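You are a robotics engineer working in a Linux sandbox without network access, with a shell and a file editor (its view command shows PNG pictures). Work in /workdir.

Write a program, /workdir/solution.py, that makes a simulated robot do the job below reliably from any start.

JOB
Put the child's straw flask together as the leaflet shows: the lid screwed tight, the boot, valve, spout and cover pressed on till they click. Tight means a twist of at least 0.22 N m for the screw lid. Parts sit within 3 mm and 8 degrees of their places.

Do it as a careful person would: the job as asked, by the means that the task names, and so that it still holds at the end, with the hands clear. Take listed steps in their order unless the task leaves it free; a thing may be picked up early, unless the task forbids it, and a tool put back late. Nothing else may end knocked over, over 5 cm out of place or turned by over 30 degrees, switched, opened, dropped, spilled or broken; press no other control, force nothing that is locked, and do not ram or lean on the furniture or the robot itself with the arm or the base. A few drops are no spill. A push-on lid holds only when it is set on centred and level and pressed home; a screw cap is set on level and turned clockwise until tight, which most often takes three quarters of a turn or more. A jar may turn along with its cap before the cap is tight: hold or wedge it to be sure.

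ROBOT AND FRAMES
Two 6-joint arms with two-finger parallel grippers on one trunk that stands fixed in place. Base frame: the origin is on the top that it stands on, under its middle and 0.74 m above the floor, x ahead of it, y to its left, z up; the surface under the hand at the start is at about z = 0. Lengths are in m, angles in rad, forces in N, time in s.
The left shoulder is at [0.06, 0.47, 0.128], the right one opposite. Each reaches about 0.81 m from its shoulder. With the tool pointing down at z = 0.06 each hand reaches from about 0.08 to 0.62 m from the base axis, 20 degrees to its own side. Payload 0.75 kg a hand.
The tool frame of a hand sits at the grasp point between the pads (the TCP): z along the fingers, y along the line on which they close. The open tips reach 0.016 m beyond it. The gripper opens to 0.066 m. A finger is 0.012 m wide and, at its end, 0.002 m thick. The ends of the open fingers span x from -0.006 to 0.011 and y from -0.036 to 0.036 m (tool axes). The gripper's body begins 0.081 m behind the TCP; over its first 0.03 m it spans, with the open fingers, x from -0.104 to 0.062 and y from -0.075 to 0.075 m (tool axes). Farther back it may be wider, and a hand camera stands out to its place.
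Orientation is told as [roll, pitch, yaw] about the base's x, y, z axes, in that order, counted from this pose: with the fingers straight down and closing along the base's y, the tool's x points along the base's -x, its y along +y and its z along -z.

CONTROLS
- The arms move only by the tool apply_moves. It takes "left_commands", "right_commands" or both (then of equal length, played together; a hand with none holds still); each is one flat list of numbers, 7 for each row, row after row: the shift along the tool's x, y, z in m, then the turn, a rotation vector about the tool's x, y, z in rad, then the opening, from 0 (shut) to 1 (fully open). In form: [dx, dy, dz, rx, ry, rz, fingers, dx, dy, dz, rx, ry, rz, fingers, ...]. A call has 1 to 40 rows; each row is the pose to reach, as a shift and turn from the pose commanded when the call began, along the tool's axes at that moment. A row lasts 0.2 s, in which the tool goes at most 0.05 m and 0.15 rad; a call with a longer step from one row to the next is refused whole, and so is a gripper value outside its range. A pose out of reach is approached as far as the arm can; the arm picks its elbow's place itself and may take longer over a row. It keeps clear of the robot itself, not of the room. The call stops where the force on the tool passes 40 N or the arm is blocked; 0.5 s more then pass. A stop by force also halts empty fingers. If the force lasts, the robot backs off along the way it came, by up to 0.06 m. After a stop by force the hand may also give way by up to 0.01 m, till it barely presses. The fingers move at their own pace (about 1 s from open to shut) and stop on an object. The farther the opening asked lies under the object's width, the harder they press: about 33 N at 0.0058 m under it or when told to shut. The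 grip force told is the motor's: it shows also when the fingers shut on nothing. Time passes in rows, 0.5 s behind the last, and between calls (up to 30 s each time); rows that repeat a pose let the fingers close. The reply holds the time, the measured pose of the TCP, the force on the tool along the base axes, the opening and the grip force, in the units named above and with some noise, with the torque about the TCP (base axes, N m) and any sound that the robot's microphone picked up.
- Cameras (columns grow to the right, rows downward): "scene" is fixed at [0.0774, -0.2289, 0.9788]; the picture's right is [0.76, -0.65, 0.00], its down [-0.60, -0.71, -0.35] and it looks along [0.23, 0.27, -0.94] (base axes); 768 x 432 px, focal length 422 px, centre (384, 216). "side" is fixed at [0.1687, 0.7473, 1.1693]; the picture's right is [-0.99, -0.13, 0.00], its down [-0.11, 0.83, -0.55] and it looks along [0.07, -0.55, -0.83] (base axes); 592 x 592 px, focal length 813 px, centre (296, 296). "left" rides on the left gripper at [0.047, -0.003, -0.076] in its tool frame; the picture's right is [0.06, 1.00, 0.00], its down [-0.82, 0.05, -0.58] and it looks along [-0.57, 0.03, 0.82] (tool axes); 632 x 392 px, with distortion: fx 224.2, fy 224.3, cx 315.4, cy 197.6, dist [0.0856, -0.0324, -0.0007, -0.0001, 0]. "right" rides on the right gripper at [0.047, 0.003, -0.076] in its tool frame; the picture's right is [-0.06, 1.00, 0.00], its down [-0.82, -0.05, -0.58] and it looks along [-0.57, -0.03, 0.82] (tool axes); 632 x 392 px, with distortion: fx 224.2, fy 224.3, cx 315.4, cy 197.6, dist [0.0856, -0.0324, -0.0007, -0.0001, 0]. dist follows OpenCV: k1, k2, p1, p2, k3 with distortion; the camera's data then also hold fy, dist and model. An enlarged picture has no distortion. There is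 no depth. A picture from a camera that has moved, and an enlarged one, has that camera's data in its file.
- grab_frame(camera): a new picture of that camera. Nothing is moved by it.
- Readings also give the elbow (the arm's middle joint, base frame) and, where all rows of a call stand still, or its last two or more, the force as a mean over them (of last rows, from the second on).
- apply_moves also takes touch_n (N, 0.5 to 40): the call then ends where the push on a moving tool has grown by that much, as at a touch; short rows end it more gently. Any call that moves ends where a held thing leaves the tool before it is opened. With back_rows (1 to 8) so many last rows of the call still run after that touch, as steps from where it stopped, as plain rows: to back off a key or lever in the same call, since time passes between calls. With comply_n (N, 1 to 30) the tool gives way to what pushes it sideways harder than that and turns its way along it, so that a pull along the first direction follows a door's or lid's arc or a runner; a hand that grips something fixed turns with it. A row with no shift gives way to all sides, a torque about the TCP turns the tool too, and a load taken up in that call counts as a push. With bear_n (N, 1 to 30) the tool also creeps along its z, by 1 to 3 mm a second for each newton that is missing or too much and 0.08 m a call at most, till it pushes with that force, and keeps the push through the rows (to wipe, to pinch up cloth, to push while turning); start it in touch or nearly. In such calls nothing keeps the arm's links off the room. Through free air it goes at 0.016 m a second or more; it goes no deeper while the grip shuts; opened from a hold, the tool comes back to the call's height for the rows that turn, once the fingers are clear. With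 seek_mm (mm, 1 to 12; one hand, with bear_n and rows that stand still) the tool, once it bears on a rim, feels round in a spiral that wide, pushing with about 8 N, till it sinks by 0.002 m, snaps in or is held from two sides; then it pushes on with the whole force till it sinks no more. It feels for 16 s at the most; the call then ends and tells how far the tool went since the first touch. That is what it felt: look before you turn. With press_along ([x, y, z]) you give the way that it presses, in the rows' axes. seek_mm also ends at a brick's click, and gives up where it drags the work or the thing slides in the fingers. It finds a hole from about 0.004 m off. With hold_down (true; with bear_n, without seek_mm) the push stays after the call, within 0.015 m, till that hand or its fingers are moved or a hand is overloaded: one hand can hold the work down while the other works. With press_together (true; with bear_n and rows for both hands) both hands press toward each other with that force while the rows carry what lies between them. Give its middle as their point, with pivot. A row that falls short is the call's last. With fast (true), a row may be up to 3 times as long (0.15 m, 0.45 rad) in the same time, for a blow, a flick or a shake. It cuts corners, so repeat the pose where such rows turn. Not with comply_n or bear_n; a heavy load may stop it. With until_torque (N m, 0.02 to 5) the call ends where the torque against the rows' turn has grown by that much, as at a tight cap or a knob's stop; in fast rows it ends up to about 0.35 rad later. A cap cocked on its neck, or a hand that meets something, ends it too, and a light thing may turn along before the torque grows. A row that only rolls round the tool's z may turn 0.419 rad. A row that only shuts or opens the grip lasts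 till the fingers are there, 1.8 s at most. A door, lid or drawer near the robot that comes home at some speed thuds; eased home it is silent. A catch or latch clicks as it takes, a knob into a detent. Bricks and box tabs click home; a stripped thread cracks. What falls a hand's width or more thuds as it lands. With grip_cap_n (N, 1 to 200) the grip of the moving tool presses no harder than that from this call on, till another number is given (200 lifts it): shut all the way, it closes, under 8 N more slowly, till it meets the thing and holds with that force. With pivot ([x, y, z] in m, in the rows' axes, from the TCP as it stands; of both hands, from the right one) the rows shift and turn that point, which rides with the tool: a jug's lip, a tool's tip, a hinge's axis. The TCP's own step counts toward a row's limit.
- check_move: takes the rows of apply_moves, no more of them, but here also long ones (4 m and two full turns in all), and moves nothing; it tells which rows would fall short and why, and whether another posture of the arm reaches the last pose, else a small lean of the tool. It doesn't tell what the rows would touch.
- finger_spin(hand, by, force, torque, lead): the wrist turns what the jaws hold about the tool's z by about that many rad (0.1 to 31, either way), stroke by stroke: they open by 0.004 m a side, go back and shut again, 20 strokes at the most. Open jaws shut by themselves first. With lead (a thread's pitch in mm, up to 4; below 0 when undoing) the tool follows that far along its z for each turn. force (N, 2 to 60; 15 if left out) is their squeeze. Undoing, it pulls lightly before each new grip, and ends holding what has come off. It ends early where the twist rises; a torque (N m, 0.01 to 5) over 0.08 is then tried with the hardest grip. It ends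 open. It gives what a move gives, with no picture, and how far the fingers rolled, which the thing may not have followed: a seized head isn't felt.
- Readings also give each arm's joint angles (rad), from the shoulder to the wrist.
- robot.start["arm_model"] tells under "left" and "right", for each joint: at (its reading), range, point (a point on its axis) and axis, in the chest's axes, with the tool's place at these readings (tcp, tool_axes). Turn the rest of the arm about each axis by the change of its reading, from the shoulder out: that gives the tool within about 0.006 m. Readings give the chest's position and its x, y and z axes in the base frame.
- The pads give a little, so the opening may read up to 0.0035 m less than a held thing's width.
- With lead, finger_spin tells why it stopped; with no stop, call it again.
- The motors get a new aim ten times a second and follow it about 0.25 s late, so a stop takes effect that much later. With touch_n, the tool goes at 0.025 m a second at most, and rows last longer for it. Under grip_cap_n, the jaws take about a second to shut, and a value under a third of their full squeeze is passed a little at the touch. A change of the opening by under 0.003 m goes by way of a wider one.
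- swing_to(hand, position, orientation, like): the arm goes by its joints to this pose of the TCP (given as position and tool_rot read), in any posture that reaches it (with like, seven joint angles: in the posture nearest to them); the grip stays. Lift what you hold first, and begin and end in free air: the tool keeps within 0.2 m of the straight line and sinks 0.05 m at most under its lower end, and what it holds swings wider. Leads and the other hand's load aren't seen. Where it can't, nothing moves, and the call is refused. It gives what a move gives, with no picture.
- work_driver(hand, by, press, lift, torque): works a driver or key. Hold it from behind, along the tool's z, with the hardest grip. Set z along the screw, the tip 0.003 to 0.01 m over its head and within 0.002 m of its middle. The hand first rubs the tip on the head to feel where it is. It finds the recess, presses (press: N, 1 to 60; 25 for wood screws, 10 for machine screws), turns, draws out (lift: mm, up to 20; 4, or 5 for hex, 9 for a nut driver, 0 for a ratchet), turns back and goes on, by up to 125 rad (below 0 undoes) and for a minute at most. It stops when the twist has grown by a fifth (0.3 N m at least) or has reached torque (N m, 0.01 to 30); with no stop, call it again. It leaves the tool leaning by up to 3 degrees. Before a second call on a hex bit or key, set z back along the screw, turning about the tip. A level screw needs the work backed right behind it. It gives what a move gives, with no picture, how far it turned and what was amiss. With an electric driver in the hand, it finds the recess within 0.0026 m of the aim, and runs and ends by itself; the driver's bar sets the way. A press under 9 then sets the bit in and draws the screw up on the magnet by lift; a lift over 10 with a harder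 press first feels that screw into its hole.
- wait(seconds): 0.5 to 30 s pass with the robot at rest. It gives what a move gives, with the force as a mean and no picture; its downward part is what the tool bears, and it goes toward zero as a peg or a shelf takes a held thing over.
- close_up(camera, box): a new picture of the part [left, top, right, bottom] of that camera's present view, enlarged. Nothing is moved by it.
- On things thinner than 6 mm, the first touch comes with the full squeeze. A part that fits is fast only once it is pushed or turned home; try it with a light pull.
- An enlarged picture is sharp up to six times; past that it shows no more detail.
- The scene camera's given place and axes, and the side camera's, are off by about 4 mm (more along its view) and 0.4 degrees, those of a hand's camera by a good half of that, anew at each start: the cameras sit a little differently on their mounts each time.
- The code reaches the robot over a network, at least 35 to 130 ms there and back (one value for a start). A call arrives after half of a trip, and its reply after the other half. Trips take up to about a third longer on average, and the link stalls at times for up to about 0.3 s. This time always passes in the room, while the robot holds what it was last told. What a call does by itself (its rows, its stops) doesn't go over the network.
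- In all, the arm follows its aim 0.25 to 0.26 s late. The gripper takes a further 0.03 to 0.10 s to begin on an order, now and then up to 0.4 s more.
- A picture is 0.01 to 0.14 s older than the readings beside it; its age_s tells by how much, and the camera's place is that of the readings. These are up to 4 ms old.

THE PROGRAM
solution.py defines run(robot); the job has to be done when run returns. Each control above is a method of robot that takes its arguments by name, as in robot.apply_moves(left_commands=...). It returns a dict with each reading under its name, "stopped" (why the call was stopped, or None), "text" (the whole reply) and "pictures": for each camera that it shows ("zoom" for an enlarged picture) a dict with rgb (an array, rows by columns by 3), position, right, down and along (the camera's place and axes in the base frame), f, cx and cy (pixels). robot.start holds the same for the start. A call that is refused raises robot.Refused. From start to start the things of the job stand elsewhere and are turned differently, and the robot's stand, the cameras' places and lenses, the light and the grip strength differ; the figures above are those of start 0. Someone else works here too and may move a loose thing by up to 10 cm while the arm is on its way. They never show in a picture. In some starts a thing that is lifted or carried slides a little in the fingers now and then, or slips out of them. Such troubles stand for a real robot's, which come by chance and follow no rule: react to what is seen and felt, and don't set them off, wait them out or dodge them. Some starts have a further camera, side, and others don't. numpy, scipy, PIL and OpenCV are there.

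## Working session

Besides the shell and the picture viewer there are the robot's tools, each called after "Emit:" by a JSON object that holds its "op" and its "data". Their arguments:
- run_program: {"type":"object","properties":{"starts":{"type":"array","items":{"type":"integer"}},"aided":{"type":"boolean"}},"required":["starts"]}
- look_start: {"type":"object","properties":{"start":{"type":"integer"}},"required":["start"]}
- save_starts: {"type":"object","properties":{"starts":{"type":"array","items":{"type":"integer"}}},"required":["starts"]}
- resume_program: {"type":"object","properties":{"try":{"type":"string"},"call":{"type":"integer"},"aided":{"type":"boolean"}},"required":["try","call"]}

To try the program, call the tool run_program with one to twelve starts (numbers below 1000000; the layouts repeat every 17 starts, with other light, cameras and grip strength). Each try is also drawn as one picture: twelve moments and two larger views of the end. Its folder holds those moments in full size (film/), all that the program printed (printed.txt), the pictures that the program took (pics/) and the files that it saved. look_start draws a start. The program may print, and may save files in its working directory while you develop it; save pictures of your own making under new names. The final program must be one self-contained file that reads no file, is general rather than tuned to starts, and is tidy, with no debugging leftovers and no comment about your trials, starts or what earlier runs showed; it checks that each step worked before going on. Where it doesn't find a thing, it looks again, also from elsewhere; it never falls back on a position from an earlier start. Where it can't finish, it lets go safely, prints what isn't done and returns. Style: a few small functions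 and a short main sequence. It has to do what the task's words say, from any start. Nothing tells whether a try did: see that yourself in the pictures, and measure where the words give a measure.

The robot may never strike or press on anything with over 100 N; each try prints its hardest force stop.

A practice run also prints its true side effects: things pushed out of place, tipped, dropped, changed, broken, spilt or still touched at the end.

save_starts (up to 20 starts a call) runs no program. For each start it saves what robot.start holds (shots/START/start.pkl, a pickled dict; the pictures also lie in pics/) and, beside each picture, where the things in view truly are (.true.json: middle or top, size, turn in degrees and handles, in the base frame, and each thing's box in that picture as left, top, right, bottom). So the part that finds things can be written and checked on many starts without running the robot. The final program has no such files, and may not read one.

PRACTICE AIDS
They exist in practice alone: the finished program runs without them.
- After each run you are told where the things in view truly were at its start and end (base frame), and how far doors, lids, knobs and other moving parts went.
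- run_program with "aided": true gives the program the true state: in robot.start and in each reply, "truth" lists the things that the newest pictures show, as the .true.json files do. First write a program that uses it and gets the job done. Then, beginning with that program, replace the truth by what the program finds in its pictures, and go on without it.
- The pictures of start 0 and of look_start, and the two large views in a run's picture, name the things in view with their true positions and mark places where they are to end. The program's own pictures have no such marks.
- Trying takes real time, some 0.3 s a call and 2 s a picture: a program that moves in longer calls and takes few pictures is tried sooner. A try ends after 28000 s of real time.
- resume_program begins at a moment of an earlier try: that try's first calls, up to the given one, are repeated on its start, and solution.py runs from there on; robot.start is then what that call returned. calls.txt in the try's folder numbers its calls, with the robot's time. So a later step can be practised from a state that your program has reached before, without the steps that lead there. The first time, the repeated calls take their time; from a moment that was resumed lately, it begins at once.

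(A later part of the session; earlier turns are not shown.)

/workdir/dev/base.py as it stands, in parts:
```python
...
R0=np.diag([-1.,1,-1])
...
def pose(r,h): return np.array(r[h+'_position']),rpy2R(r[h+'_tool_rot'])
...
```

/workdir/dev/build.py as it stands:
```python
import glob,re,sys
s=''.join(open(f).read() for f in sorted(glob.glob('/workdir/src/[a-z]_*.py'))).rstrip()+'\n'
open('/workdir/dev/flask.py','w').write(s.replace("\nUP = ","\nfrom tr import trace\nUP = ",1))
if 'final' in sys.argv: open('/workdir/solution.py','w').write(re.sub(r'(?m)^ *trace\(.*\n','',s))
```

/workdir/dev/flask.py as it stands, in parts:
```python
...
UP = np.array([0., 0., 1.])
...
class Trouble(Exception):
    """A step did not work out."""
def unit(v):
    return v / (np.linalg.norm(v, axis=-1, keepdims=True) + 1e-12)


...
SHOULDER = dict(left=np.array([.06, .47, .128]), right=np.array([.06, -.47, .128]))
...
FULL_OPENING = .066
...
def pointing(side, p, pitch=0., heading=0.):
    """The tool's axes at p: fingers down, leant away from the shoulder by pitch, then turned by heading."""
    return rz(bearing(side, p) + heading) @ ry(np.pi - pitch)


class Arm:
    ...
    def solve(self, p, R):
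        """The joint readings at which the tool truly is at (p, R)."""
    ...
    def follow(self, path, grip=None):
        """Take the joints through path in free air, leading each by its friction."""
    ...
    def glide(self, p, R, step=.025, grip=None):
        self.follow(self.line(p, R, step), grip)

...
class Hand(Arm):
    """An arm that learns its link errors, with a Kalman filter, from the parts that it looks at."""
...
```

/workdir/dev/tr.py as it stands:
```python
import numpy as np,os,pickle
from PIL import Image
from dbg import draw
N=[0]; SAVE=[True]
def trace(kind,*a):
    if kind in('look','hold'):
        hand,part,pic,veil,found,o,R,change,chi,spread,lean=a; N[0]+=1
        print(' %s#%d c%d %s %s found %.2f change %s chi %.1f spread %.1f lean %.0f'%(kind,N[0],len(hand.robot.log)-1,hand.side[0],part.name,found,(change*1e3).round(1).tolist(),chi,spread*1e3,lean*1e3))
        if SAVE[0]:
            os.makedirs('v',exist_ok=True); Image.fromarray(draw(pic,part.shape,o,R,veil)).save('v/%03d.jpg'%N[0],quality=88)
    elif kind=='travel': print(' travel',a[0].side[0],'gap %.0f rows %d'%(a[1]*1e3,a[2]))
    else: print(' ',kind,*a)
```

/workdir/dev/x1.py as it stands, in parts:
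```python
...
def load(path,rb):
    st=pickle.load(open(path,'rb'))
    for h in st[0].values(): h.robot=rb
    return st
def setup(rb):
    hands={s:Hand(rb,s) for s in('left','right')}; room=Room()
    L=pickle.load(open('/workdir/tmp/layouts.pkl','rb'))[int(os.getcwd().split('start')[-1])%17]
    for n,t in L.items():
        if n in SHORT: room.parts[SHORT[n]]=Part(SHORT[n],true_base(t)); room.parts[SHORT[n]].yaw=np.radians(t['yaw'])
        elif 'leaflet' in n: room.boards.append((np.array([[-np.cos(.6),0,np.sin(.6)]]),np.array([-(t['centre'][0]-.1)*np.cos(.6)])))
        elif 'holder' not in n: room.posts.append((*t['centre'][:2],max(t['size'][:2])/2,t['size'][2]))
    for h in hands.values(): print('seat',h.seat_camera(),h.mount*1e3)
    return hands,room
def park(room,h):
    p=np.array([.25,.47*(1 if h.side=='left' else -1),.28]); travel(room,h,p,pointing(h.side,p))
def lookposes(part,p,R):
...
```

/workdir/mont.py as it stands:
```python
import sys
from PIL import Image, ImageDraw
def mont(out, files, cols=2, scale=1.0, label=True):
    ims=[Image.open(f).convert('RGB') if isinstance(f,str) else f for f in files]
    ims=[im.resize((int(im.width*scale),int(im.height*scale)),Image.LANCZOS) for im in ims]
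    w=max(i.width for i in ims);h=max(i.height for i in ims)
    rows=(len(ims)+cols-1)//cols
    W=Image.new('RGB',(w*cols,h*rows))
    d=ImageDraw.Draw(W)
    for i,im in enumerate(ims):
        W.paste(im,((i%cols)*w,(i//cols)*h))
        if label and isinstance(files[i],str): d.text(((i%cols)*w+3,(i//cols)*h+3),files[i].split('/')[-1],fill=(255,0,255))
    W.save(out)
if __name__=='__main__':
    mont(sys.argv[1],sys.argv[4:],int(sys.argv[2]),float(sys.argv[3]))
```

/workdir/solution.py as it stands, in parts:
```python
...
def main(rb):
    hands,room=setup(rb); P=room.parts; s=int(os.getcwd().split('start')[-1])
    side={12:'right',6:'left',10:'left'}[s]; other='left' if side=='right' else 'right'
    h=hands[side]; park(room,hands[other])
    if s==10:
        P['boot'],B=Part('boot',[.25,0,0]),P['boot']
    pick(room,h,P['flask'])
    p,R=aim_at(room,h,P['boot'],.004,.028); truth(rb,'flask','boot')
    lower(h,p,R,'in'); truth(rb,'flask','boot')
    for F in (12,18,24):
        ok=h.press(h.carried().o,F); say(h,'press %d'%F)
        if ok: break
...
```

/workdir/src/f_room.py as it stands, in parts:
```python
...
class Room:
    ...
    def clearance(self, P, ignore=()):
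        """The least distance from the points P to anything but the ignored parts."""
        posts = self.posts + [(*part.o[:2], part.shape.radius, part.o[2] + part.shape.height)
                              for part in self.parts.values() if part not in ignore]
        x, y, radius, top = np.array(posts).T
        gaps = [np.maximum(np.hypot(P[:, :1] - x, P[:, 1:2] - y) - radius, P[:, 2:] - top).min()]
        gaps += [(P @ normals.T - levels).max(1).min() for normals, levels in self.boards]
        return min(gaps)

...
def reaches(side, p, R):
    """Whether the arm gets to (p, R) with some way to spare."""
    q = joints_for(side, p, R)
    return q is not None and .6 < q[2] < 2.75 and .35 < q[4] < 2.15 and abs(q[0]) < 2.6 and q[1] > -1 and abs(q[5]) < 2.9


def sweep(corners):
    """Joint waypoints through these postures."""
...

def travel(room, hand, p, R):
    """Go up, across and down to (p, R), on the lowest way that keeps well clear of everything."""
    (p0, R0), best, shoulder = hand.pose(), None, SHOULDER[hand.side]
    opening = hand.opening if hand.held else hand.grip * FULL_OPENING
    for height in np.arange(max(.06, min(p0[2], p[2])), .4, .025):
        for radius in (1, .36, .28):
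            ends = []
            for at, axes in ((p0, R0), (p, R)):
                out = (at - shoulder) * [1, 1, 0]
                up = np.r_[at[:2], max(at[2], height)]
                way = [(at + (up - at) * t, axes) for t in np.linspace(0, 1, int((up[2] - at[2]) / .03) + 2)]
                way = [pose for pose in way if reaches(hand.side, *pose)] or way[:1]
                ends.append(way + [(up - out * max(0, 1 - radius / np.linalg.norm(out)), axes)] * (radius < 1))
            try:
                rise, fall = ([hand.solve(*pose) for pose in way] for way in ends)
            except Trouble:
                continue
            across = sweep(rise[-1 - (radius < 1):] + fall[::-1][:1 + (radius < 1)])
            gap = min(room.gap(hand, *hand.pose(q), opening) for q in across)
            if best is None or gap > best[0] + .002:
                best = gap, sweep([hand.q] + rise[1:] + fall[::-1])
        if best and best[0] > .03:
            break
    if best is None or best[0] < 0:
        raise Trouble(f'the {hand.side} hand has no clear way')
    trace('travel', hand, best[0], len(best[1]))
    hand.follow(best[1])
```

```bash
cd /workdir && cut -c1-170 runs/014_start6/out.txt | head -20; cat runs/014_start6/calls.txt | cut -c1-200; python3 - <<'E'
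import pickle,numpy as np
for s in range(17):
    st=pickle.load(open(f'/workdir/shots/{s}/start.pkl','rb')); print(s,st['left_position'],st['right_position'],st['left_tool_rot'],st['left_opening'])
E
```

```text
seat True [ 2.    0.67 -1.34]
seat True [ 2.41 -0.63 -5.8 ]
 travel r gap 108 rows 31
pick flask heading 0.0 pitch 0.00 gap 79
 travel l gap 70 rows 37
 look#1 c5 l flask found 0.84 change [11.9, 3.5, 1.0, 25.6, -43.5] chi 2.0 spread 43.2 lean 58
 look#2 c7 l flask found 0.91 change [-0.9, -1.2, -0.0, -1.1, -1.4] chi 0.9 spread 7.1 lean 11
  settle True
  settle True [-0.42  0.05  0.12]
 c10 at grasp p [227.5 304.3  75.4] F [-0.9 -0.6  1.7] T [0.1  0.06 0.02] open 66.0 grip 0 stop None []
 c11 shut p [227.9 304.9  74.9] F [-1.1  0.4  4.9] T [ 0.01 -0.02  0.05] open 54.2 grip 26 stop None []
 c12 lifted p [228.5 304.3 103.6] F [ 1.9 -0.4 -3.7] T [-0.1  -0.07  0.  ] open 54.2 grip 26 stop None []
  hold before [ 2.9   0.   74.95] [   3.89    2.98 -999.99]
 hold#3 c13 l flask found 0.90 change [-0.1, -0.2, 0.4, -1.5, -2.9] chi 0.0 spread 5.0 lean 40
  hold after [ 2.85 -0.18 74.59] [   7.05    2.02 -999.97]
 travel l gap 42 rows 52
Traceback (most recent call last):
  File "/workdir/dev/harness.py", line 7, in harness
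    try: fn(rb)
         ~~^^^^
1 0.1 s grab_frame
2 0.2 s grab_frame
3 7.1 s apply_moves
4 15.1 s apply_moves
5 15.1 s close_up
6 19.1 s apply_moves
7 19.2 s close_up
8 21.1 s apply_moves
9 23.0 s apply_moves
10 23.8 s apply_moves
11 25.1 s apply_moves
12 26.5 s apply_moves
13 26.5 s close_up
14 31.0 s apply_moves
0 [0.3102, 0.1715, 0.2614] [0.3423, -0.0901, 0.2112] [0.009, 0.007, 0.0] 0.066
1 [0.306, 0.179, 0.2714] [0.3436, -0.086, 0.2109] [0.009, 0.005, 0.0] 0.0659
2 [0.4318, 0.3979, 0.2468] [0.3527, -0.0347, 0.2104] [0.004, 0.011, 0.0] 0.0661
3 [0.3533, 0.0296, 0.21] [0.3211, -0.2685, 0.2751] [0.012, 0.007, -0.002] 0.0661
4 [0.29, 0.003, 0.2101] [0.2579, -0.3296, 0.2881] [0.014, 0.005, 0.0] 0.0659
5 [0.3965, 0.4698, 0.267] [0.3664, -0.3793, 0.2707] [0.004, 0.007, 0.002] 0.066
6 [0.3356, 0.1132, 0.2637] [0.3126, -0.1668, 0.213] [0.009, 0.009, -0.002] 0.066
7 [0.3452, 0.079, 0.2111] [0.2954, -0.1948, 0.2695] [0.01, 0.009, 0.0] 0.066
8 [0.3139, 0.1651, 0.2765] [0.3208, -0.1509, 0.2122] [0.009, 0.007, 0.0] 0.0659
9 [0.3342, 0.1183, 0.2115] [0.3206, -0.1513, 0.2122] [0.011, 0.007, 0.0] 0.0659
10 [0.3394, 0.1019, 0.2115] [0.3718, -0.1917, 0.212] [0.009, 0.009, -0.001] 0.0661
11 [0.3001, 0.1885, 0.2651] [0.3353, -0.113, 0.2112] [0.009, 0.007, 0.0] 0.066
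12 [0.3539, 0.0247, 0.2136] [0.3349, -0.2974, 0.3015] [0.002, 0.002, -0.002] 0.066
13 [0.3505, 0.0541, 0.2104] [0.3848, -0.3211, 0.2748] [0.012, 0.009, -0.002] 0.066
14 [0.3509, 0.0491, 0.2107] [0.3318, -0.2552, 0.2392] [0.012, 0.009, -0.002] 0.066
15 [0.3794, 0.177, 0.2114] [0.3814, -0.1728, 0.2124] [0.011, 0.011, -0.002] 0.066
16 [0.344, 0.0842, 0.2111] [0.365, -0.2044, 0.2126] [0.012, 0.009, -0.002] 0.0659
```

View /workdir/runs/014_start6/film.png

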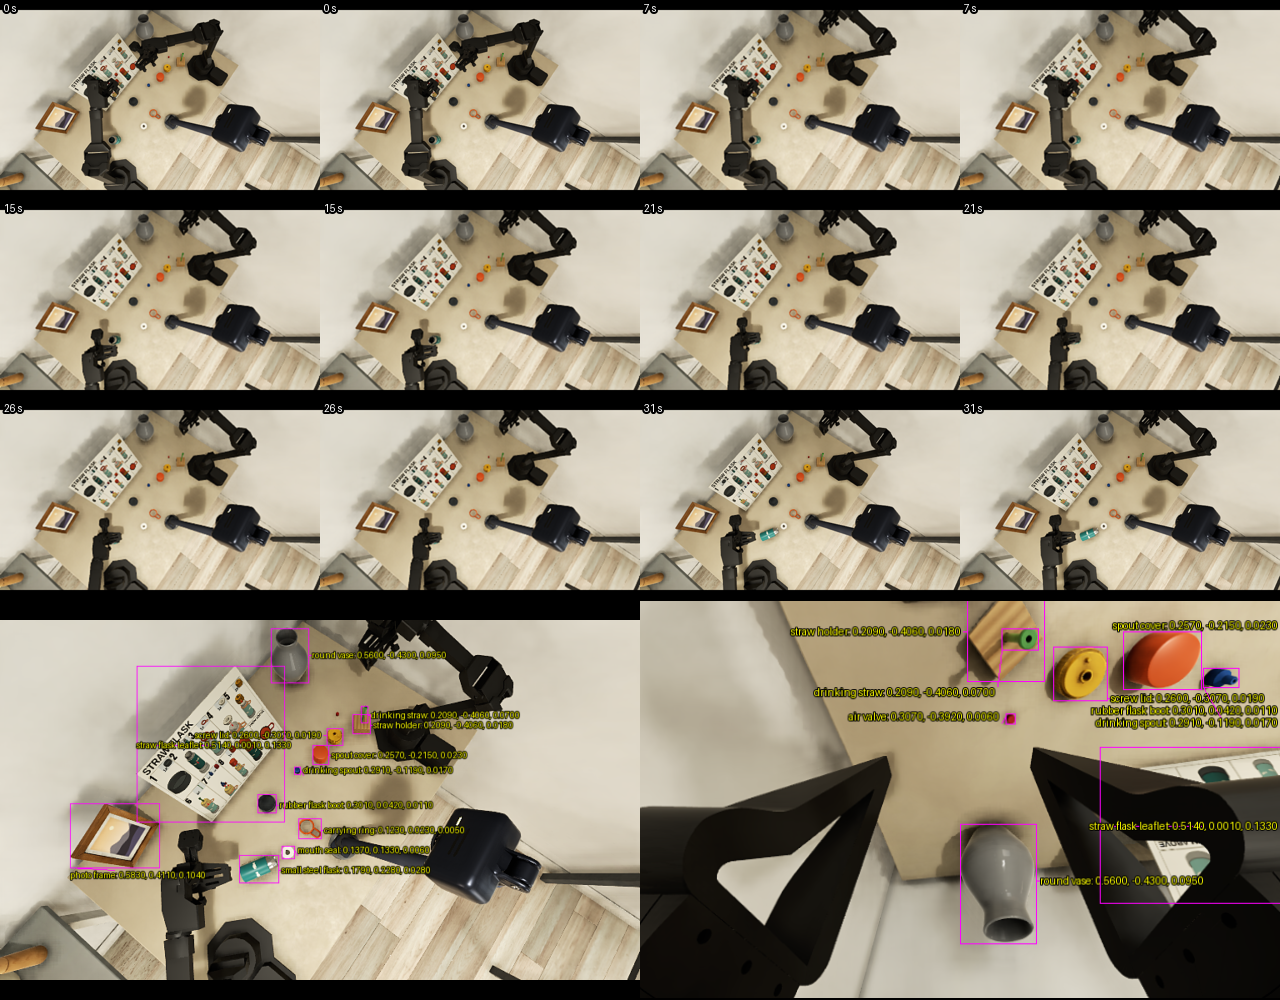

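```bash
cd /workdir && python3 - <<'E'
import pickle,numpy as np,sys
sys.path.insert(0,'dev')
from base import *
np.set_printoptions(precision=3,suppress=True,linewidth=200)
L=pickle.load(open('runs/014_start6/log.pkl','rb'))
print(L[14][2]['text'])
p,R=pose(L[12][2],'left')
rows=np.array(L[14][1]['left_commands']).reshape(-1,7)
for r in rows[:16]: print(p+R@r[:3],r[3:])
print([t for t in L[14][2].get('truth',[])])
E
```

```text
clock: 31.0
left_position: [0.2335, 0.3058, 0.2236]
left_tool_rot: [0.051, -0.018, -0.771]
left_force: [0.4, -1.0, 2.2]
left_wrist_torque: [0.09, 0.09, 0.03]
left_opening: 0.0
left_finger_force: 20.4
left_joint angles: [0.799, -0.407, 0.0, 1.991, -0.051, 1.543, 0.028]
left_elbow: [0.015, 0.516, 0.427]
right_position: [0.2472, -0.4696, 0.2801]
right_tool_rot: [-0.002, 0.004, -0.002]
right_force: [1.9, -1.1, 0.6]
right_wrist_torque: [0.04, 0.1, -0.02]
right_opening: 0.066
right_finger_force: 0.2
right_joint angles: [0.003, -0.546, 0.0, 1.901, -0.002, 1.791, 0.003]
right_elbow: [-0.0449, -0.4701, 0.4151]
left joints allow a turn about the tool's z of: [2.967, -2.967]
chest position: [-0.0001, 0.0, 0.128]
chest axes: [[1.0, 0.0, 0.0], [0.0, 1.0, 0.0], [0.0, 0.0, 1.0]]
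stopped in row 12 (left hand): the held thing left the tool; the commanded pose is now the measured one
[0.234 0.304 0.118] [-0.001 -0.004 -0.001  0.   ]
[0.233 0.304 0.13 ] [-0.002 -0.004 -0.002  0.   ]
[0.233 0.304 0.143] [-0.003 -0.004 -0.002  0.   ]
[0.233 0.304 0.155] [-0.004 -0.004 -0.003  0.   ]
[0.233 0.304 0.168] [-0.005 -0.004 -0.004  0.   ]
[0.233 0.304 0.18 ] [-0.006 -0.004 -0.005  0.   ]
[0.233 0.304 0.193] [-0.007 -0.004 -0.006  0.   ]
[0.233 0.304 0.206] [-0.008 -0.004 -0.008  0.   ]
[0.233 0.304 0.218] [-0.008 -0.004 -0.01   0.   ]
[0.233 0.305 0.231] [-0.008 -0.004 -0.011  0.   ]
[0.24  0.295 0.227] [-0.009  0.022 -0.002  0.   ]
[0.246 0.288 0.23 ] [-0.008  0.022  0.006  0.   ]
[0.251 0.281 0.233] [-0.008  0.022  0.014  0.   ]
[0.257 0.274 0.236] [-0.008  0.021  0.021  0.   ]
[0.262 0.266 0.238] [-0.008  0.021  0.029  0.   ]
[0.267 0.259 0.24 ] [-0.008  0.021  0.037  0.   ]
[{'name': 'rubber flask boot', 'centre': [0.301, 0.042, 0.011], 'size': [0.062, 0.062, 0.022], 'yaw': 180.0, 'tilt': 0, 'foot_top_z': [0.0, 0.022]}, {'name': 'carrying ring', 'centre': [0.123, 0.023, 0.005], 'size': [0.089, 0.055, 0.01], 'yaw': -179.0, 'tilt': 0, 'foot_top_z': [0.0, 0.01]}, {'name': 'mouth seal', 'centre': [0.137, 0.133, 0.006], 'size': [0.042, 0.042, 0.012], 'yaw': -104.0, 'tilt': 0, 'foot_top_z': [0.0, 0.012]}, {'name': 'drinking straw', 'centre': [0.209, -0.406, 0.07], 'size': [0.014, 0.014, 0.13], 'yaw': 120.0, 'tilt': 0, 'foot_top_z': [0.005, 0.135]}, {'name': 'small steel flask', 'centre': [0.179, 0.228, 0.028], 'size': [0.055, 0.055, 0.116], 'yaw': -31.0, 'tilt': 90, 'foot_top_z': [-0.008, 0.063]}, {'name': 'screw lid', 'centre': [0.26, -0.307, 0.019], 'size': [0.056, 0.056, 0.038], 'yaw': -176.0, 'tilt': 0, 'foot_top_z': [0.0, 0.038]}, {'name': 'air valve', 'centre':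 [0.307, -0.392, 0.006], 'size': [0.012, 0.012, 0.012], 'yaw': -113.0, 'tilt': 0, 'foot_top_z': [0.0, 0.012]}, {'name': 'drinking spout', 'centre': [0.291, -0.119, 0.017], 'size': [0.021, 0.021, 0.033], 'yaw': 151.0, 'tilt': 0, 'foot_top_z': [0.0, 0.033]}, {'name': 'spout cover', 'centre': [0.257, -0.215, 0.023], 'size': [0.056, 0.056, 0.046], 'yaw': -13.0, 'tilt': 0, 'foot_top_z': [0.0, 0.046]}, {'name': 'straw holder', 'centre': [0.209, -0.406, 0.018], 'size': [0.06, 0.06, 0.036], 'yaw': -54.0, 'tilt': 0, 'foot_top_z': [0.0, 0.036]}, {'name': 'round vase', 'centre': [0.56, -0.43, 0.095], 'size': [0.138, 0.136, 0.19], 'yaw': -70.0, 'tilt': 0, 'foot_top_z': [0.0, 0.19]}, {'name': 'photo frame', 'centre': [0.583, 0.411, 0.104], 'size': [0.165, 0.085, 0.209], 'yaw': -78.0, 'tilt': 1, 'foot_top_z': [-0.002, 0.209]}, {'name': 'straw flask leaflet', 'centre': [0.514, 0.001, 0.133], 'size': [0.42, 0.193, 0.265], 'yaw': -89.0, 'tilt': 0, 'foot_top_z': [0.0, 0.265]}]
```

```bash
cd /workdir
python3 - <<'E'
s=open('/workdir/src/f_room.py').read()
a=s.index("def travel(")
s=s[:a]+'''def exits(hand, p, R):
    """Ways to leave the pose (p, R): up by some height, then perhaps in toward the shoulder, each with its cost."""
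    out, way, ways = (p - SHOULDER[hand.side]) * [1, 1, 0], [], []
    for rise in np.arange(0, .3, .02):
        if rise and not reaches(hand.side, p + UP * rise, R):
            break
        way = way + [hand.solve(p + UP * rise, R)]
        ways.append((rise, way))
        for radius in (.42, .34, .26):
            inward = p + UP * rise - unit(out) * (np.linalg.norm(out) - radius)
            if np.linalg.norm(out) > radius + .03 and reaches(hand.side, inward, R):
                ways.append((rise + .15 * np.linalg.norm(out) - .15 * radius, way + [hand.solve(inward, R)]))
    return ways


def travel(room, hand, p, R):
    """Go up, across and down to (p, R), on the lowest way that keeps clear of everything."""
    opening = hand.opening if hand.held else max(hand.opening, hand.grip * FULL_OPENING)
    (p0, R0), gaps = hand.pose(), {}

    def gap(q):
        if q.tobytes() not in gaps:
            gaps[q.tobytes()] = room.gap(hand, *hand.pose(q), opening)
        return gaps[q.tobytes()]

    ends = exits(hand, p0, R0), exits(hand, p, R)
    for need in (.025, .015, .007):
        rises, falls = ([(cost, way) for cost, way in ways if all(
            gap(q) > min(need, gap(way[0]) - .003) for q in sweep(way[-2:])) and gap(way[-1]) > need] for ways in ends)
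        for _, rise, fall in sorted(((a + b, rise, fall) for a, rise in rises for b, fall in falls), key=lambda w: w[0])[:400]:
            across = sweep([rise[-1], fall[-1]])
            if all(gap(q) > need for q in across[len(across) // 2::-4] + across):
                trace('travel', hand, need, len(rise), len(fall))
                return hand.follow(sweep([hand.q] + rise[1:] + fall[::-1]))
    raise Trouble(f'the {hand.side} hand has no clear way')
'''
s=s.replace("""        gaps += [(P @ normals.T""","""        gaps += [P[:, 2].min() + .005] + [(P @ normals.T""")
open('/workdir/src/f_room.py','w').write(s)
s=open('/workdir/dev/tr.py').read()
s=s.replace("'gap %.0f rows %d'%(a[1]*1e3,a[2])","'need %.0f rise %d fall %d'%(a[1]*1e3,a[2],a[3])")
open('/workdir/dev/tr.py','w').write(s)
s=open('/workdir/dev/x1.py').read()
s=s.replace(".28]); travel(room,h,p,pointing(h.side,p))",".28]); h.glide(p,pointing(h.side,p)) if h.part is None else travel(room,h,p,pointing(h.side,p))")
s=s.replace("    for h in hands.values(): print('seat'","    for h in hands.values(): park(room,h); print('seat'")
open('/workdir/dev/x1.py','w').write(s)
s=open('/workdir/solution.py').read()
s=s.replace("{12:'right',6:'left',10:'left'}[s]","{12:'right',6:'left'}[s%17]").replace("; park(room,hands[other])","").replace("if s==6","if s%17==6")
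open('/workdir/solution.py','w').write(s)
E
python3 dev/build.py; cat > tmp/t6.py <<'E'
import sys,pickle,time; sys.path.insert(0,'/workdir/dev')
from x1 import *
class RB: start=pickle.load(open('/workdir/shots/12/start.pkl','rb'))
h=Hand(RB,'left'); print(h.q,h.pose(),h.read)
E
python3 tmp/t6.py
```

```text
[-0.988  0.857  0.253 -0.     2.035 -0.984] (array([0.35393461, 0.0240854 , 0.21275912]), array([[-0.99999023,  0.00400265, -0.00187527],
       [ 0.00399731,  0.99998796,  0.00284488],
       [ 0.00188663,  0.00283736, -0.9999942 ]])) (array([0.3539, 0.0247, 0.2136]), array([[-0.999996  ,  0.00200399, -0.00199599],
       [ 0.00199999,  0.99999599,  0.00200399],
       [ 0.002     ,  0.00199999, -0.999996  ]]))
```

Emit:
{"op": "run_program", "data": {"starts": [12,23], "aided": true}}

```text
start 12: the program ran to its end; ended at 149 s after 106 calls; force stops 0; side effects: none; picture: runs/015_start12/film.png
truly, at the start (base frame, m): rubber flask boot middle [0.277, -0.233, 0.011], turned -127.0 degrees; carrying ring middle [0.331, 0.066, 0.005], turned 70.0 degrees; mouth seal middle [0.228, 0.122, 0.006], turned -119.0 degrees; drinking straw middle [0.391, -0.336, 0.07], turned 86.0 degrees; small steel flask middle [0.363, -0.071, 0.058], turned 117.0 degrees; screw lid middle [0.139, -0.341, 0.019], turned -71.0 degrees; air valve middle [0.293, -0.13, 0.006], turned -54.0 degrees; drinking spout middle [0.111, -0.016, 0.017], turned 60.0 degrees; spout cover middle [0.235, -0.008, 0.023], turned -151.0 degrees; straw flask leaflet middle [0.559, -0.018, 0.133], turned -84.0 degrees; straw holder middle [0.391, -0.336, 0.018], turned -88.0 degrees; round vase middle [0.61, -0.43, 0.095], turned -70.0 degrees
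truly, at the end (base frame, m): rubber flask boot middle [0.277, -0.234, 0.011], turned -127.0 degrees; carrying ring middle [0.288, -0.221, 0.099], turned 47.0 degrees; mouth seal middle [0.277, -0.234, 0.118], turned -145.0 degrees; drinking straw middle [0.391, -0.336, 0.07], turned 86.0 degrees; small steel flask middle [0.277, -0.234, 0.062], turned 111.0 degrees; screw lid middle [0.139, -0.341, 0.019], turned -71.0 degrees; air valve middle [0.293, -0.13, 0.006], turned -54.0 degrees; drinking spout middle [0.111, -0.016, 0.017], turned 60.0 degrees; spout cover middle [0.235, -0.008, 0.023], turned -151.0 degrees; straw holder middle [0.391, -0.336, 0.018], turned -88.0 degrees; photo frame middle [0.633, 0.411, 0.104], turned -78.0 degrees
^^^^^^
  File "/workdir/dev/flask.py", line 445, in follow
    raise Trouble(f'the {self.side} arm was stopped: {self.stopped}')
flask.Trouble: the right arm was stopped: stopped in row 18 (right hand): the arm was blocked (upper arm on something outside); the commanded pose is now the measured one

start 23: the program ran to its end; ended at 184 s after 116 calls; force stops 0; side effects: kid lid is still touched; picture: runs/015_start23/film.png
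truly, at the start (base frame, m): rubber flask boot middle [0.301, 0.042, 0.011], turned 180.0 degrees; carrying ring middle [0.123, 0.023, 0.005], turned -179.0 degrees; mouth seal middle [0.137, 0.133, 0.006], turned -104.0 degrees; drinking straw middle [0.208, -0.406, 0.07], turned 120.0 degrees; small steel flask middle [0.227, 0.31, 0.058], turned -17.0 degrees; screw lid middle [0.26, -0.307, 0.019], turned -176.0 degrees; air valve middle [0.307, -0.392, 0.006], turned -113.0 degrees; drinking spout middle [0.291, -0.119, 0.017], turned 151.0 degrees; spout cover middle [0.257, -0.215, 0.023], turned -13.0 degrees; straw flask leaflet middle [0.514, 0.001, 0.133], turned -89.0 degrees; photo frame middle [0.583, 0.411, 0.104], turned -78.0 degrees; straw holder middle [0.208, -0.406, 0.018], turned -54.0 degrees; round vase middle [0.56, -0.43, 0.095], turned -70.0 degrees
truly, at the end (base frame, m): rubber flask boot middle [0.298, 0.045, 0.011], turned -179.0 degrees; carrying ring middle [0.29, 0.061, 0.099], turned 118.0 degrees; mouth seal middle [0.299, 0.045, 0.118], turned -87.0 degrees; drinking straw middle [0.208, -0.406, 0.07], turned 120.0 degrees; small steel flask middle [0.298, 0.045, 0.062], turned -34.0 degrees; screw lid middle [0.309, -0.031, 0.16], turned -12.0 degrees; air valve middle [0.307, -0.392, 0.006], turned -113.0 degrees; drinking spout middle [0.291, -0.119, 0.017], turned 151.0 degrees; spout cover middle [0.257, -0.215, 0.023], turned -13.0 degrees; straw flask leaflet middle [0.514, 0.001, 0.133], turned -89.0 degrees; photo frame middle [0.583, 0.411, 0.104], turned -78.0 degrees; straw holder middle [0.208, -0.406, 0.018], turned -54.0 degrees
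2, in line
    return [self.solve(p0 + (p - p0) * t, turn(v * t) @ R0) for t in np.arange(1, n + 1) / n]
            ~~~~~~~~~~^^^^^^^^^^^^^^^^^^^^^^^^^^^^^^^^^^^^^
  File "/workdir/dev/flask.py", line 409, in solve
    raise Trouble('a place is out of reach')
flask.Trouble: a place is out of reach
```

```bash
cd /workdir; cut -c1-150 runs/015_start12/out.txt
```

```text
seat True [ 1.25 -0.67 -0.27]
seat True [0.04 2.83 1.55]
pick flask heading 0.0 pitch 0.00 gap 64
 travel r need 25 rise 1 fall 1
 look#1 c6 r flask found 0.91 change [-3.5, 19.1, 3.8, 61.4, -3.0] chi 3.7 spread 47.4 lean 58
 look#2 c8 r flask found 0.91 change [-0.6, -0.3, -0.4, 2.3, 0.9] chi 1.9 spread 7.5 lean 11
  settle True
  settle True [ 0.25 -0.64  0.99]
 c12 at grasp p [361.9 -71.6  74.5] F [-0.2 -1.3  1.2] T [ 0.05 -0.1   0.01] open 66.0 grip 0 stop None ['head pan, tilt: [-0.325, 1.082]']
 c13 shut p [362.  -71.9  74.1] F [2.9 3.6 9.6] T [-0.16  0.02  0.02] open 54.2 grip 25 stop None ['head pan, tilt: [-0.325, 1.082]']
 c14 lifted p [361.8 -72.5  98. ] F [ 0.1 -0.5 -4.7] T [ 0.09 -0.07  0.  ] open 54.2 grip 25 stop None ['head pan, tilt: [-0.325, 1.082]']
  hold before [ 3.13  0.   74.1 ] [   0.63    3.44 -999.99]
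 hold#3 c15 r flask found 0.94 change [0.8, 0.2, 0.0, 1.2, -2.1] chi 0.0 spread 5.0 lean 40
  hold after [ 2.49 -0.48 74.06] [   2.89    4.37 -999.99]
 travel r need 25 rise 4 fall 2
 look#4 c17 r boot found 0.86 change [-5.1, -3.5, -0.4, -1.7, 2.2] chi 1.2 spread 18.4 lean 12
 look#5 c19 r boot found 0.55 change [1.0, 2.1, -4.1, 10.6, -20.1] chi 23.0 spread 12.0 lean 11
 hold#6 c20 r flask found 0.94 change [-0.2, 0.1, -0.0, 0.7, 2.1] chi 0.0 spread 5.0 lean 40
  hold [ 2.59 -0.27 74.08] [    1.94     2.35 -1000.  ]
  settle True [-0.48 -0.16 -0.24]
 c23 hover p [ 277.1 -232.7  102.2] F [ 3.6  3.4 -0.9] T [-0.06  0.07 -0.01] open 54.2 grip 25 stop None ['head pan, tilt: [-0.325, 1.082]']
   truth flask [0.277, -0.234, 0.085] yaw 111.0 tilt 0 [0.027, 0.143] {}
   truth boot [0.277, -0.233, 0.011] yaw -127.0 tilt 0 [0.0, 0.022] {}
 c25 in p [ 277.2 -233.1   79.8] F [1.2 0.5 3.4] T [-0.12  0.06  0.  ] open 54.2 grip 25 stop None ['head pan, tilt: [-0.325, 1.082]']
   miss [-0.89 -0.06 -1.87]
   truth flask [0.277, -0.234, 0.063] yaw 111.0 tilt 0 [0.005, 0.121] {}
   truth boot [0.277, -0.234, 0.011] yaw -127.0 tilt 0 [0.0, 0.022] {}
 c27 press 12 p [ 277.1 -233.4   79. ] F [-0.3 -1.2 -0.8] T [ 0.03 -0.06  0.01] open 54.2 grip 25 stop None ['head pan, tilt: [-0.325, 1.082]', 'heard
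   truth flask [0.277, -0.234, 0.062] yaw 111.0 tilt 1 [0.004, 0.121] {}
   truth boot [0.277, -0.234, 0.011] yaw -127.0 tilt 1 [0.0, 0.023] {}
 c29 open p [ 277.1 -233.3   79.1] F [-0.2 -0.7 -0.8] T [ 0.11 -0.07 -0.03] open 66.0 grip 0 stop None ['head pan, tilt: [-0.325, 1.082]']
   truth flask [0.277, -0.234, 0.062] yaw 111.0 tilt 0 [0.004, 0.12] {}
   truth boot [0.277, -0.234, 0.011] yaw -127.0 tilt 0 [0.0, 0.022] {}
== checkpoint boot call 31
pick ring heading 0.1 pitch 0.00 gap 7
 travel r need 25 rise 2 fall 1
 look#7 c33 r ring found 0.86 change [1.4, -1.6, -0.8, 5.8, 11.0] chi 2.6 spread 22.5 lean 11
 look#8 c35 r ring found 0.78 change [-0.3, 0.1, 0.2, -1.6, 0.7] chi 0.3 spread 5.0 lean 10
  settle True
  settle False [ 0.12 -0.65 -0.57]
 c48 at grasp p [327.   52.1  19. ] F [-1.8 -3.6  0.8] T [ 0.12 -0.02  0.02] open 66.0 grip 0 stop None ['head pan, tilt: [-0.325, 1.082]']
 c49 shut p [326.6  51.7  17.8] F [ 3.6  6.3 10.8] T [-0.23  0.18  0.03] open 54.0 grip 25 stop None ['head pan, tilt: [-0.325, 1.082]']
 c50 lifted p [326.6  52.2  48.5] F [ 5.3 11.2  0.4] T [-0.09  0.07 -0.01] open 54.0 grip 25 stop None ['head pan, tilt: [-0.325, 1.082]']
  hold before [ 3.05  0.   17.92] [   0.58   -5.16 -999.99]
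 hold#9 c51 r ring found 0.78 change [0.3, 0.2, 0.1, -1.2, -5.6] chi 0.0 spread 5.0 lean 40
  hold after [ 2.75 -0.17 17.78] [    1.4      0.53 -1000.  ]
 travel r need 15 rise 1 fall 1
 look#10 c53 r flask found 0.94 change [-1.0, -0.0, 1.7, -1.9, -3.2] chi 1.8 spread 15.7 lean 11
 look#11 c55 r flask found 0.93 change [0.4, -0.2, -0.5, 0.0, 1.0] chi 0.6 spread 9.9 lean 9
 hold#12 c56 r ring found 0.78 change [-0.0, -0.0, 0.0, 0.1, 0.4] chi 0.0 spread 5.0 lean 40
  hold [ 2.76 -0.16 17.78] [    1.24     0.16 -1000.  ]
  settle True [0.54 0.18 0.33]
 c61 hover p [ 276.  -233.2  144.3] F [-3.6 -3.6 -1. ] T [-0.02  0.03 -0.01] open 54.0 grip 25 stop None ['head pan, tilt: [-0.325, 1.082]']
   truth flask [0.277, -0.234, 0.062] yaw 111.0 tilt 0 [0.004, 0.12] {}
   truth ring [0.288, -0.222, 0.131] yaw 47.0 tilt 0 [0.126, 0.136] {}
 c63 in p [ 277.8 -231.7  114.7] F [-0.3  0.4  3.1] T [-0.12  0.05  0.04] open 54.0 grip 25 stop None ['head pan, tilt: [-0.325, 1.082]']
   miss [-1.28 -1.43 -2.11]
   truth flask [0.277, -0.234, 0.062] yaw 111.0 tilt 0 [0.004, 0.12] {}
   truth ring [0.289, -0.221, 0.102] yaw 47.0 tilt 0 [0.096, 0.107] {}
 c65 open p [ 277.6 -232.   113.7] F [0.2 0.7 2.7] T [-0.09  0.06  0.02] open 66.0 grip 0 stop None ['head pan, tilt: [-0.325, 1.082]']
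   truth flask [0.277, -0.234, 0.062] yaw 111.0 tilt 0 [0.004, 0.12] {}
   truth ring [0.289, -0.221, 0.099] yaw 47.0 tilt 0 [0.094, 0.104] {}
== checkpoint ring call 67
pick seal heading 0.0 pitch 0.15 gap 9
 travel r need 25 rise 2 fall 1
 look#13 c69 r seal found 0.84 change [1.0, -2.8, 0.7, 0.1, 0.4] chi 0.6 spread 20.9 lean 10
 look#14 c71 r seal found 0.78 change [0.2, 0.3, -0.1, -2.3, 1.3] chi 1.1 spread 4.2 lean 9
  settle True
  settle False [-0.04 -2.    0.73]
 c81 at grasp p [229.  122.1  20.2] F [2.3 7.7 0.2] T [-0.09 -0.03  0.04] open 61.9 grip 0 stop None ['head pan, tilt: [-0.325, 1.082]']
 c82 shut p [229.1 121.9  20.1] F [1.7 6.3 0.3] T [-0.09  0.05 -0.01] open 40.3 grip 25 stop None ['head pan, tilt: [-0.325, 1.082]']
 c83 lifted p [229.4 122.5  55.3] F [-0.7 -2.6 -1.7] T [ 0.14 -0.02 -0.01] open 40.3 grip 25 stop None ['head pan, tilt: [-0.325, 1.082]']
  hold before [ 5.39  0.   19.4 ] [-153.55    6.15 -988.12]
 hold#15 c84 r seal found 0.75 change [0.4, 0.7, -0.1, 3.5, -2.0] chi 0.0 spread 5.0 lean 40
  hold after [ 4.66 -0.18 19.64] [-149.64    7.16 -988.71]
 travel r need 25 rise 2 fall 1
 look#16 c87 r flask found 0.90 change [0.6, 0.2, 0.1, -1.2, -3.7] chi 0.3 spread 14.6 lean 11
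 look#17 c89 r flask found 0.92 change [0.1, 0.1, 0.2, 1.6, 1.4] chi 0.2 spread 4.9 lean 9
 hold#18 c90 r seal found 0.77 change [0.0, -0.1, -0.0, -4.5, -2.1] chi 0.0 spread 5.0 lean 40
  hold [ 4.7  -0.24 19.65] [-151.52   11.79 -988.38]
  settle False [ 0.63 -0.56  0.89]
 c99 hover p [ 275.6 -233.3  146.1] F [-1.7 -1.5 -2.1] T [-0.13  0.07  0.06] open 40.3 grip 25 stop None ['head pan, tilt: [-0.325, 1.082]']
   truth flask [0.277, -0.234, 0.062] yaw 111.0 tilt 0 [0.004, 0.12] {}
   truth seal [0.277, -0.233, 0.131] yaw -146.0 tilt 0 [0.125, 0.138] {}
 c101 in p [ 277.2 -233.2  137. ] F [-0.3 -0.5 11. ] T [-0.14  0.14  0.01] open 40.3 grip 25 stop None ['head pan, tilt: [-0.325, 1.082]']
   miss [-1.3  -0.87 -4.54]
   truth flask [0.278, -0.233, 0.062] yaw 111.0 tilt 1 [0.004, 0.121] {}
   truth seal [0.279, -0.233, 0.122] yaw -146.0 tilt 1 [0.116, 0.128] {}
 c103 open p [ 277.  -233.9  134. ] F [1.3 0.3 2.4] T [-0.05  0.04 -0.03] open 66.0 grip 0 stop None ['head pan, tilt: [-0.325, 1.082]']
   truth flask [0.277, -0.234, 0.062] yaw 111.0 tilt 0 [0.004, 0.12] {}
   truth seal [0.277, -0.234, 0.118] yaw -145.0 tilt 0 [0.112, 0.124] {}
== checkpoint seal call 105
pick lid heading 0.0 pitch 0.00 gap -1
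 travel r need 25 rise 1 fall 7
Traceback (most recent call last):
  File "/workdir/dev/harness.py", line 7, in harness
    try: fn(rb)
         ~~^^^^
  File "solution.py", line 31, in main
    pick(room,h,P['lid'])
    ~~~~^^^^^^^^^^^^^^^^^
  File "/workdir/dev/x1.py", line 53, in pick
    travel(room,h,lookposes(part,part.at(HEIGHT[part.name])-R@TIP,R)[0],R); h.look(others)
    ~~~~~~^^^^^^^^^^^^^^^^^^^^^^^^^^^^^^^^^^^^^^^^^^^^^^^^^^^^^^^^^^^^^^^^
  File "/workdir/dev/flask.py", line 719, in travel
    return hand.follow(sweep([hand.q] + rise[1:] + fall[::-1]))
           ~~~~~~~~~~~^^^^^^^^^^^^^^^^^^^^^^^^^^^^^^^^^^^^^^^^^
  File "/workdir/dev/flask.py", line 445, in follow
    raise Trouble(f'the {self.side} arm was stopped: {self.stopped}')
flask.Trouble: the right arm was stopped: stopped in row 18 (right hand): the arm was blocked (upper arm on something outside); the commanded pose is 
```

```bash
cd /workdir && python3 - <<'E'
import pickle,numpy as np,sys
L=pickle.load(open('runs/015_start12/log.pkl','rb'))
print(L[-1][2]['text'])
print([ (i,l[2]['pictures']['scene']['position'],l[2]['pictures']['scene']['along']) for i,l in enumerate(L) if 'scene' in l[2]['pictures']][::6])
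for s in range(17):
    st=pickle.load(open(f'/workdir/shots/{s}/start.pkl','rb')); print(s,[k for k in st if 'head' in k],np.round(st['pictures']['scene']['position'],2),round(st['pictures']['scene']['f']),st['pictures']['scene']['rgb'].shape[:2],np.round(st['pictures']['side']['position'],2) if 'side' in st['pictures'] else None)
print(st['arm_model']['right'])
E
ls runs/015_start12/film; tail -32 runs/015_start23/out.txt | cut -c1-140 | head -20
```

```text
clock: 148.6
left_position: [0.2445, 0.471, 0.2838]
left_tool_rot: [0.005, -0.016, 0.001]
left_force: [0.1, -0.4, 0.2]
left_wrist_torque: [-0.01, 0.0, 0.03]
left_opening: 0.066
left_finger_force: 0.0
left_joint angles: [0.0, -0.564, 0.0, 1.899, -0.005, 1.792, 0.0]
left_elbow: [-0.0499, 0.47, 0.4131]
right_position: [0.1078, -0.3778, 0.2447]
right_tool_rot: [0.028, -0.044, 1.01]
right_force: [0.5, 2.0, 1.7]
right_wrist_torque: [-0.07, 0.01, 0.0]
right_opening: 0.066
right_finger_force: 0.0
right_joint angles: [1.04, -0.885, 0.0, 2.185, 0.028, 1.796, 0.035]
right_elbow: [-0.0381, -0.6382, 0.364]
right joints allow a turn about the tool's z of: [2.967, -3.142]
the right upper arm leant on something, up to 44 N
chest position: [0.0001, -0.0001, 0.1279]
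chest axes: [[1.0, 0.0, 0.0], [0.0, 1.0, 0.0], [0.0, 0.0, 1.0]]
head pan, tilt: [-0.325, 1.082]
hardest press of base, trunk or arm so far: 43 N
stops so far: 1
stopped in row 18 (right hand): the arm was blocked (upper arm on something outside); the commanded pose is now the measured one
[(0, array([-0.0969, -0.0213,  0.6451]), array([ 0.4452, -0.1497, -0.8828])), (64, array([-0.0969, -0.0213,  0.6451]), array([ 0.4452, -0.1497, -0.8828]))]
0 [] [ 0.08 -0.23  0.98] 422 (432, 768) [0.17 0.75 1.17]
1 [] [0.33 0.14 1.11] 551 (432, 768) [-0.59  1.16  1.17]
2 [] [-0.14  0.24  1.05] 539 (432, 768) [-0.55  1.12  1.25]
3 [] [-0.03  0.03  0.99] 502 (432, 768) [-0.54  0.92  1.14]
4 [] [-0.01 -0.07  1.04] 594 (432, 768) [-0.36  0.4   0.71]
5 [] [-0.13  0.03  1.12] 558 (432, 768) [-0.41 -0.6   0.68]
6 [] [0.01 0.13 1.04] 360 (432, 768) [-0.26  0.61  0.63]
7 [] [-0.17  0.14  1.29] 594 (432, 768) [-0.32  0.84  1.42]
8 [] [-0.12  0.03  0.97] 568 (432, 768) [-0.27  0.5   0.59]
9 [] [0.09 0.11 1.02] 321 (432, 768) [-0.24  0.69  1.  ]
10 [] [ 0.06 -0.04  0.98] 594 (432, 768) [-0.19  0.5   0.61]
11 [] [-0.   -0.21  1.08] 594 (432, 768) [-0.33  0.72  1.11]
12 ['head pan, tilt'] [-0.1  -0.02  0.65] 298 (432, 768) [-0.1  0.4  0.7]
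13 [] [-0.02 -0.21  1.02] 545 (432, 768) [-0.4  -0.63  0.63]
14 [] [0.03 0.02 1.08] 382 (432, 768) [-0.31  0.47  0.63]
15 [] [-0.35  0.69  1.16] 594 (432, 768) [-0.09 -0.57  0.82]
16 [] [0.26 0.08 1.03] 537 (432, 768) [-0.15 -0.44  0.84]
{'at': [0.71733, 0.16074, 0.0, 1.41773, -0.00105, 1.57481, 0.71489], 'range': [[-3.05433, 3.05433], [-1.81514, 1.22173], [0.0, 0.0], [0.03491, 3.10669], [-3.05433, 3.05433], [-1.8326, 2.19911], [-3.05433, 3.05433]], 'point': [[0.06, -0.47, -0.048], [0.06, -0.47, 0.0], [0.06, -0.47, 0.0], [0.1405, -0.3998, 0.2866], [0.2912, -0.2683, 0.2851], [0.3665, -0.2026, 0.2844], [0.3657, -0.2035, 0.1796]], 'axis': [[0.0, 0.0, 1.0], [-0.6574, 0.7536, 0.0], [0.0, 0.0, 0.0], [-0.6574, 0.7536, 0.0], [0.7536, 0.6573, -0.0076], [-0.6574, 0.7536, -0.0011], [-0.0081, -0.0085, -0.9999]], 'slides': [False, False, False, False, False, False, False], 'tcp': [0.365, -0.2043, 0.0846], 'tool_axes': [[-1.0, -0.0015, 0.0073], [-0.0016, 1.0, -0.0085], [-0.0073, -0.0085, -0.9999]]}
00_0s.png
01_21s.png
02_37s.png
03_43s.png
04_55s.png
05_70s.png
06_85s.png
07_93s.png
08_105s.png
09_131s.png
10_140s.png
11_149s.png
 travel r need 25 rise 1 fall 2
 look#19 c104 r lid found 0.89 change [2.0, 1.9, 1.1, -14.6, -13.0] chi 0.8 spread 39.2 lean 57
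 look#20 c106 r lid found 0.91 change [1.4, -0.9, -0.1, 0.0, 2.5] chi 1.7 spread 7.4 lean 15
  settle True
  settle True [-0.05 -0.28  0.08]
 c110 at grasp p [ 263.1 -302.6   23.4] F [0.1 0.4 2.5] T [-0.07  0.09 -0.02] open 66.0 grip 0 stop None []
 c111 shut p [ 262.9 -303.6   22.6] F [0.9 0.6 7.3] T [0.04 0.14 0.03] open 54.1 grip 29 stop None []
 c112 lifted p [ 262.3 -303.9   50.8] F [-0.2  0.2 -4.1] T [ 0.09 -0.08  0.  ] open 54.1 grip 29 stop None []
  hold before [ 2.37  0.   22.64] [   -2.55    -0.56 -1000.  ]
 hold#21 c113 r lid found 0.86 change [-0.3, -0.4, -0.9, -1.0, 3.0] chi 0.0 spread 5.0 lean 40
  hold after [ 2.86 -0.13 23.55] [  -5.5    -1.74 -999.98]
 travel r need 25 rise 3 fall 2
 look#22 c116 r flask found 0.64 change [-2.7, 0.7, -11.2, 20.0, 17.8] chi 28.4 spread 26.7 lean 22
Traceback (most recent call last):
  File "/workdir/dev/harness.py", line 7, in harness
    try: fn(rb)
         ~~^^^^
  File "solution.py", line 32, in main
    p,R=aim_at(room,h,P['flask'],.108,.126,heading=2.4,others=[P['boot'],P['ring'],P['seal']]); truth(rb,'flask','lid')
        ~~~~~~^^^^^^^^^^^^^^^^^^^^^^^^^^^^^^^^^^^^^^^^^^^^^^^^^^^^^^^^^^^^^^^^^^^^^^^^^^^^^^^^
```

View /workdir/runs/015_start12/film.png

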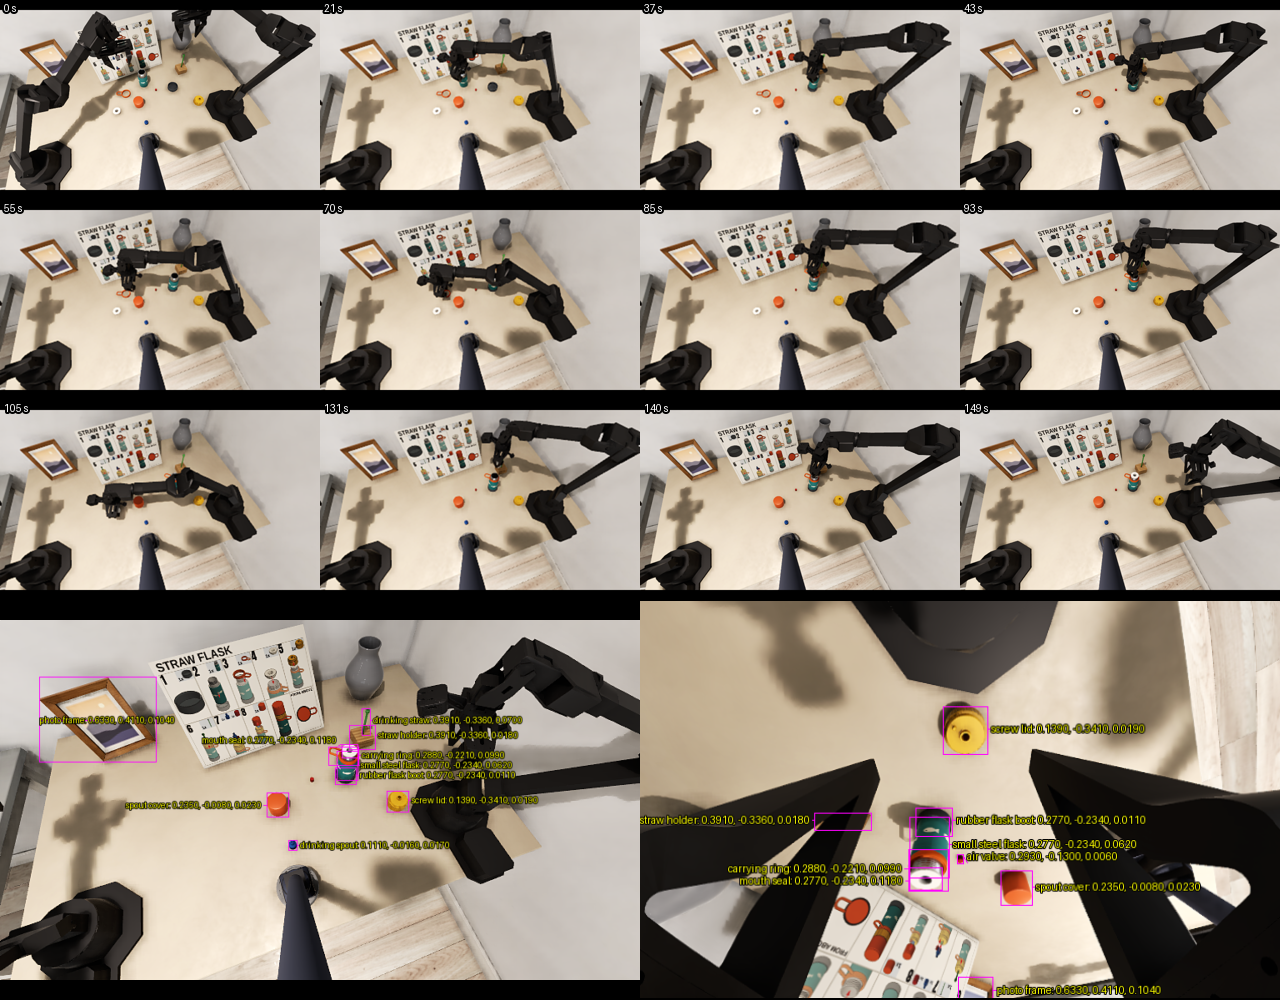

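```bash
cd /workdir
rm -f tmp/a.png; python3 mont.py tmp/a.png 2 0.9 runs/015_start12/v/005.jpg runs/015_start12/v/004.jpg runs/015_start23/v/022.jpg runs/015_start12/v/016.jpg
```

```text
(no output)
```

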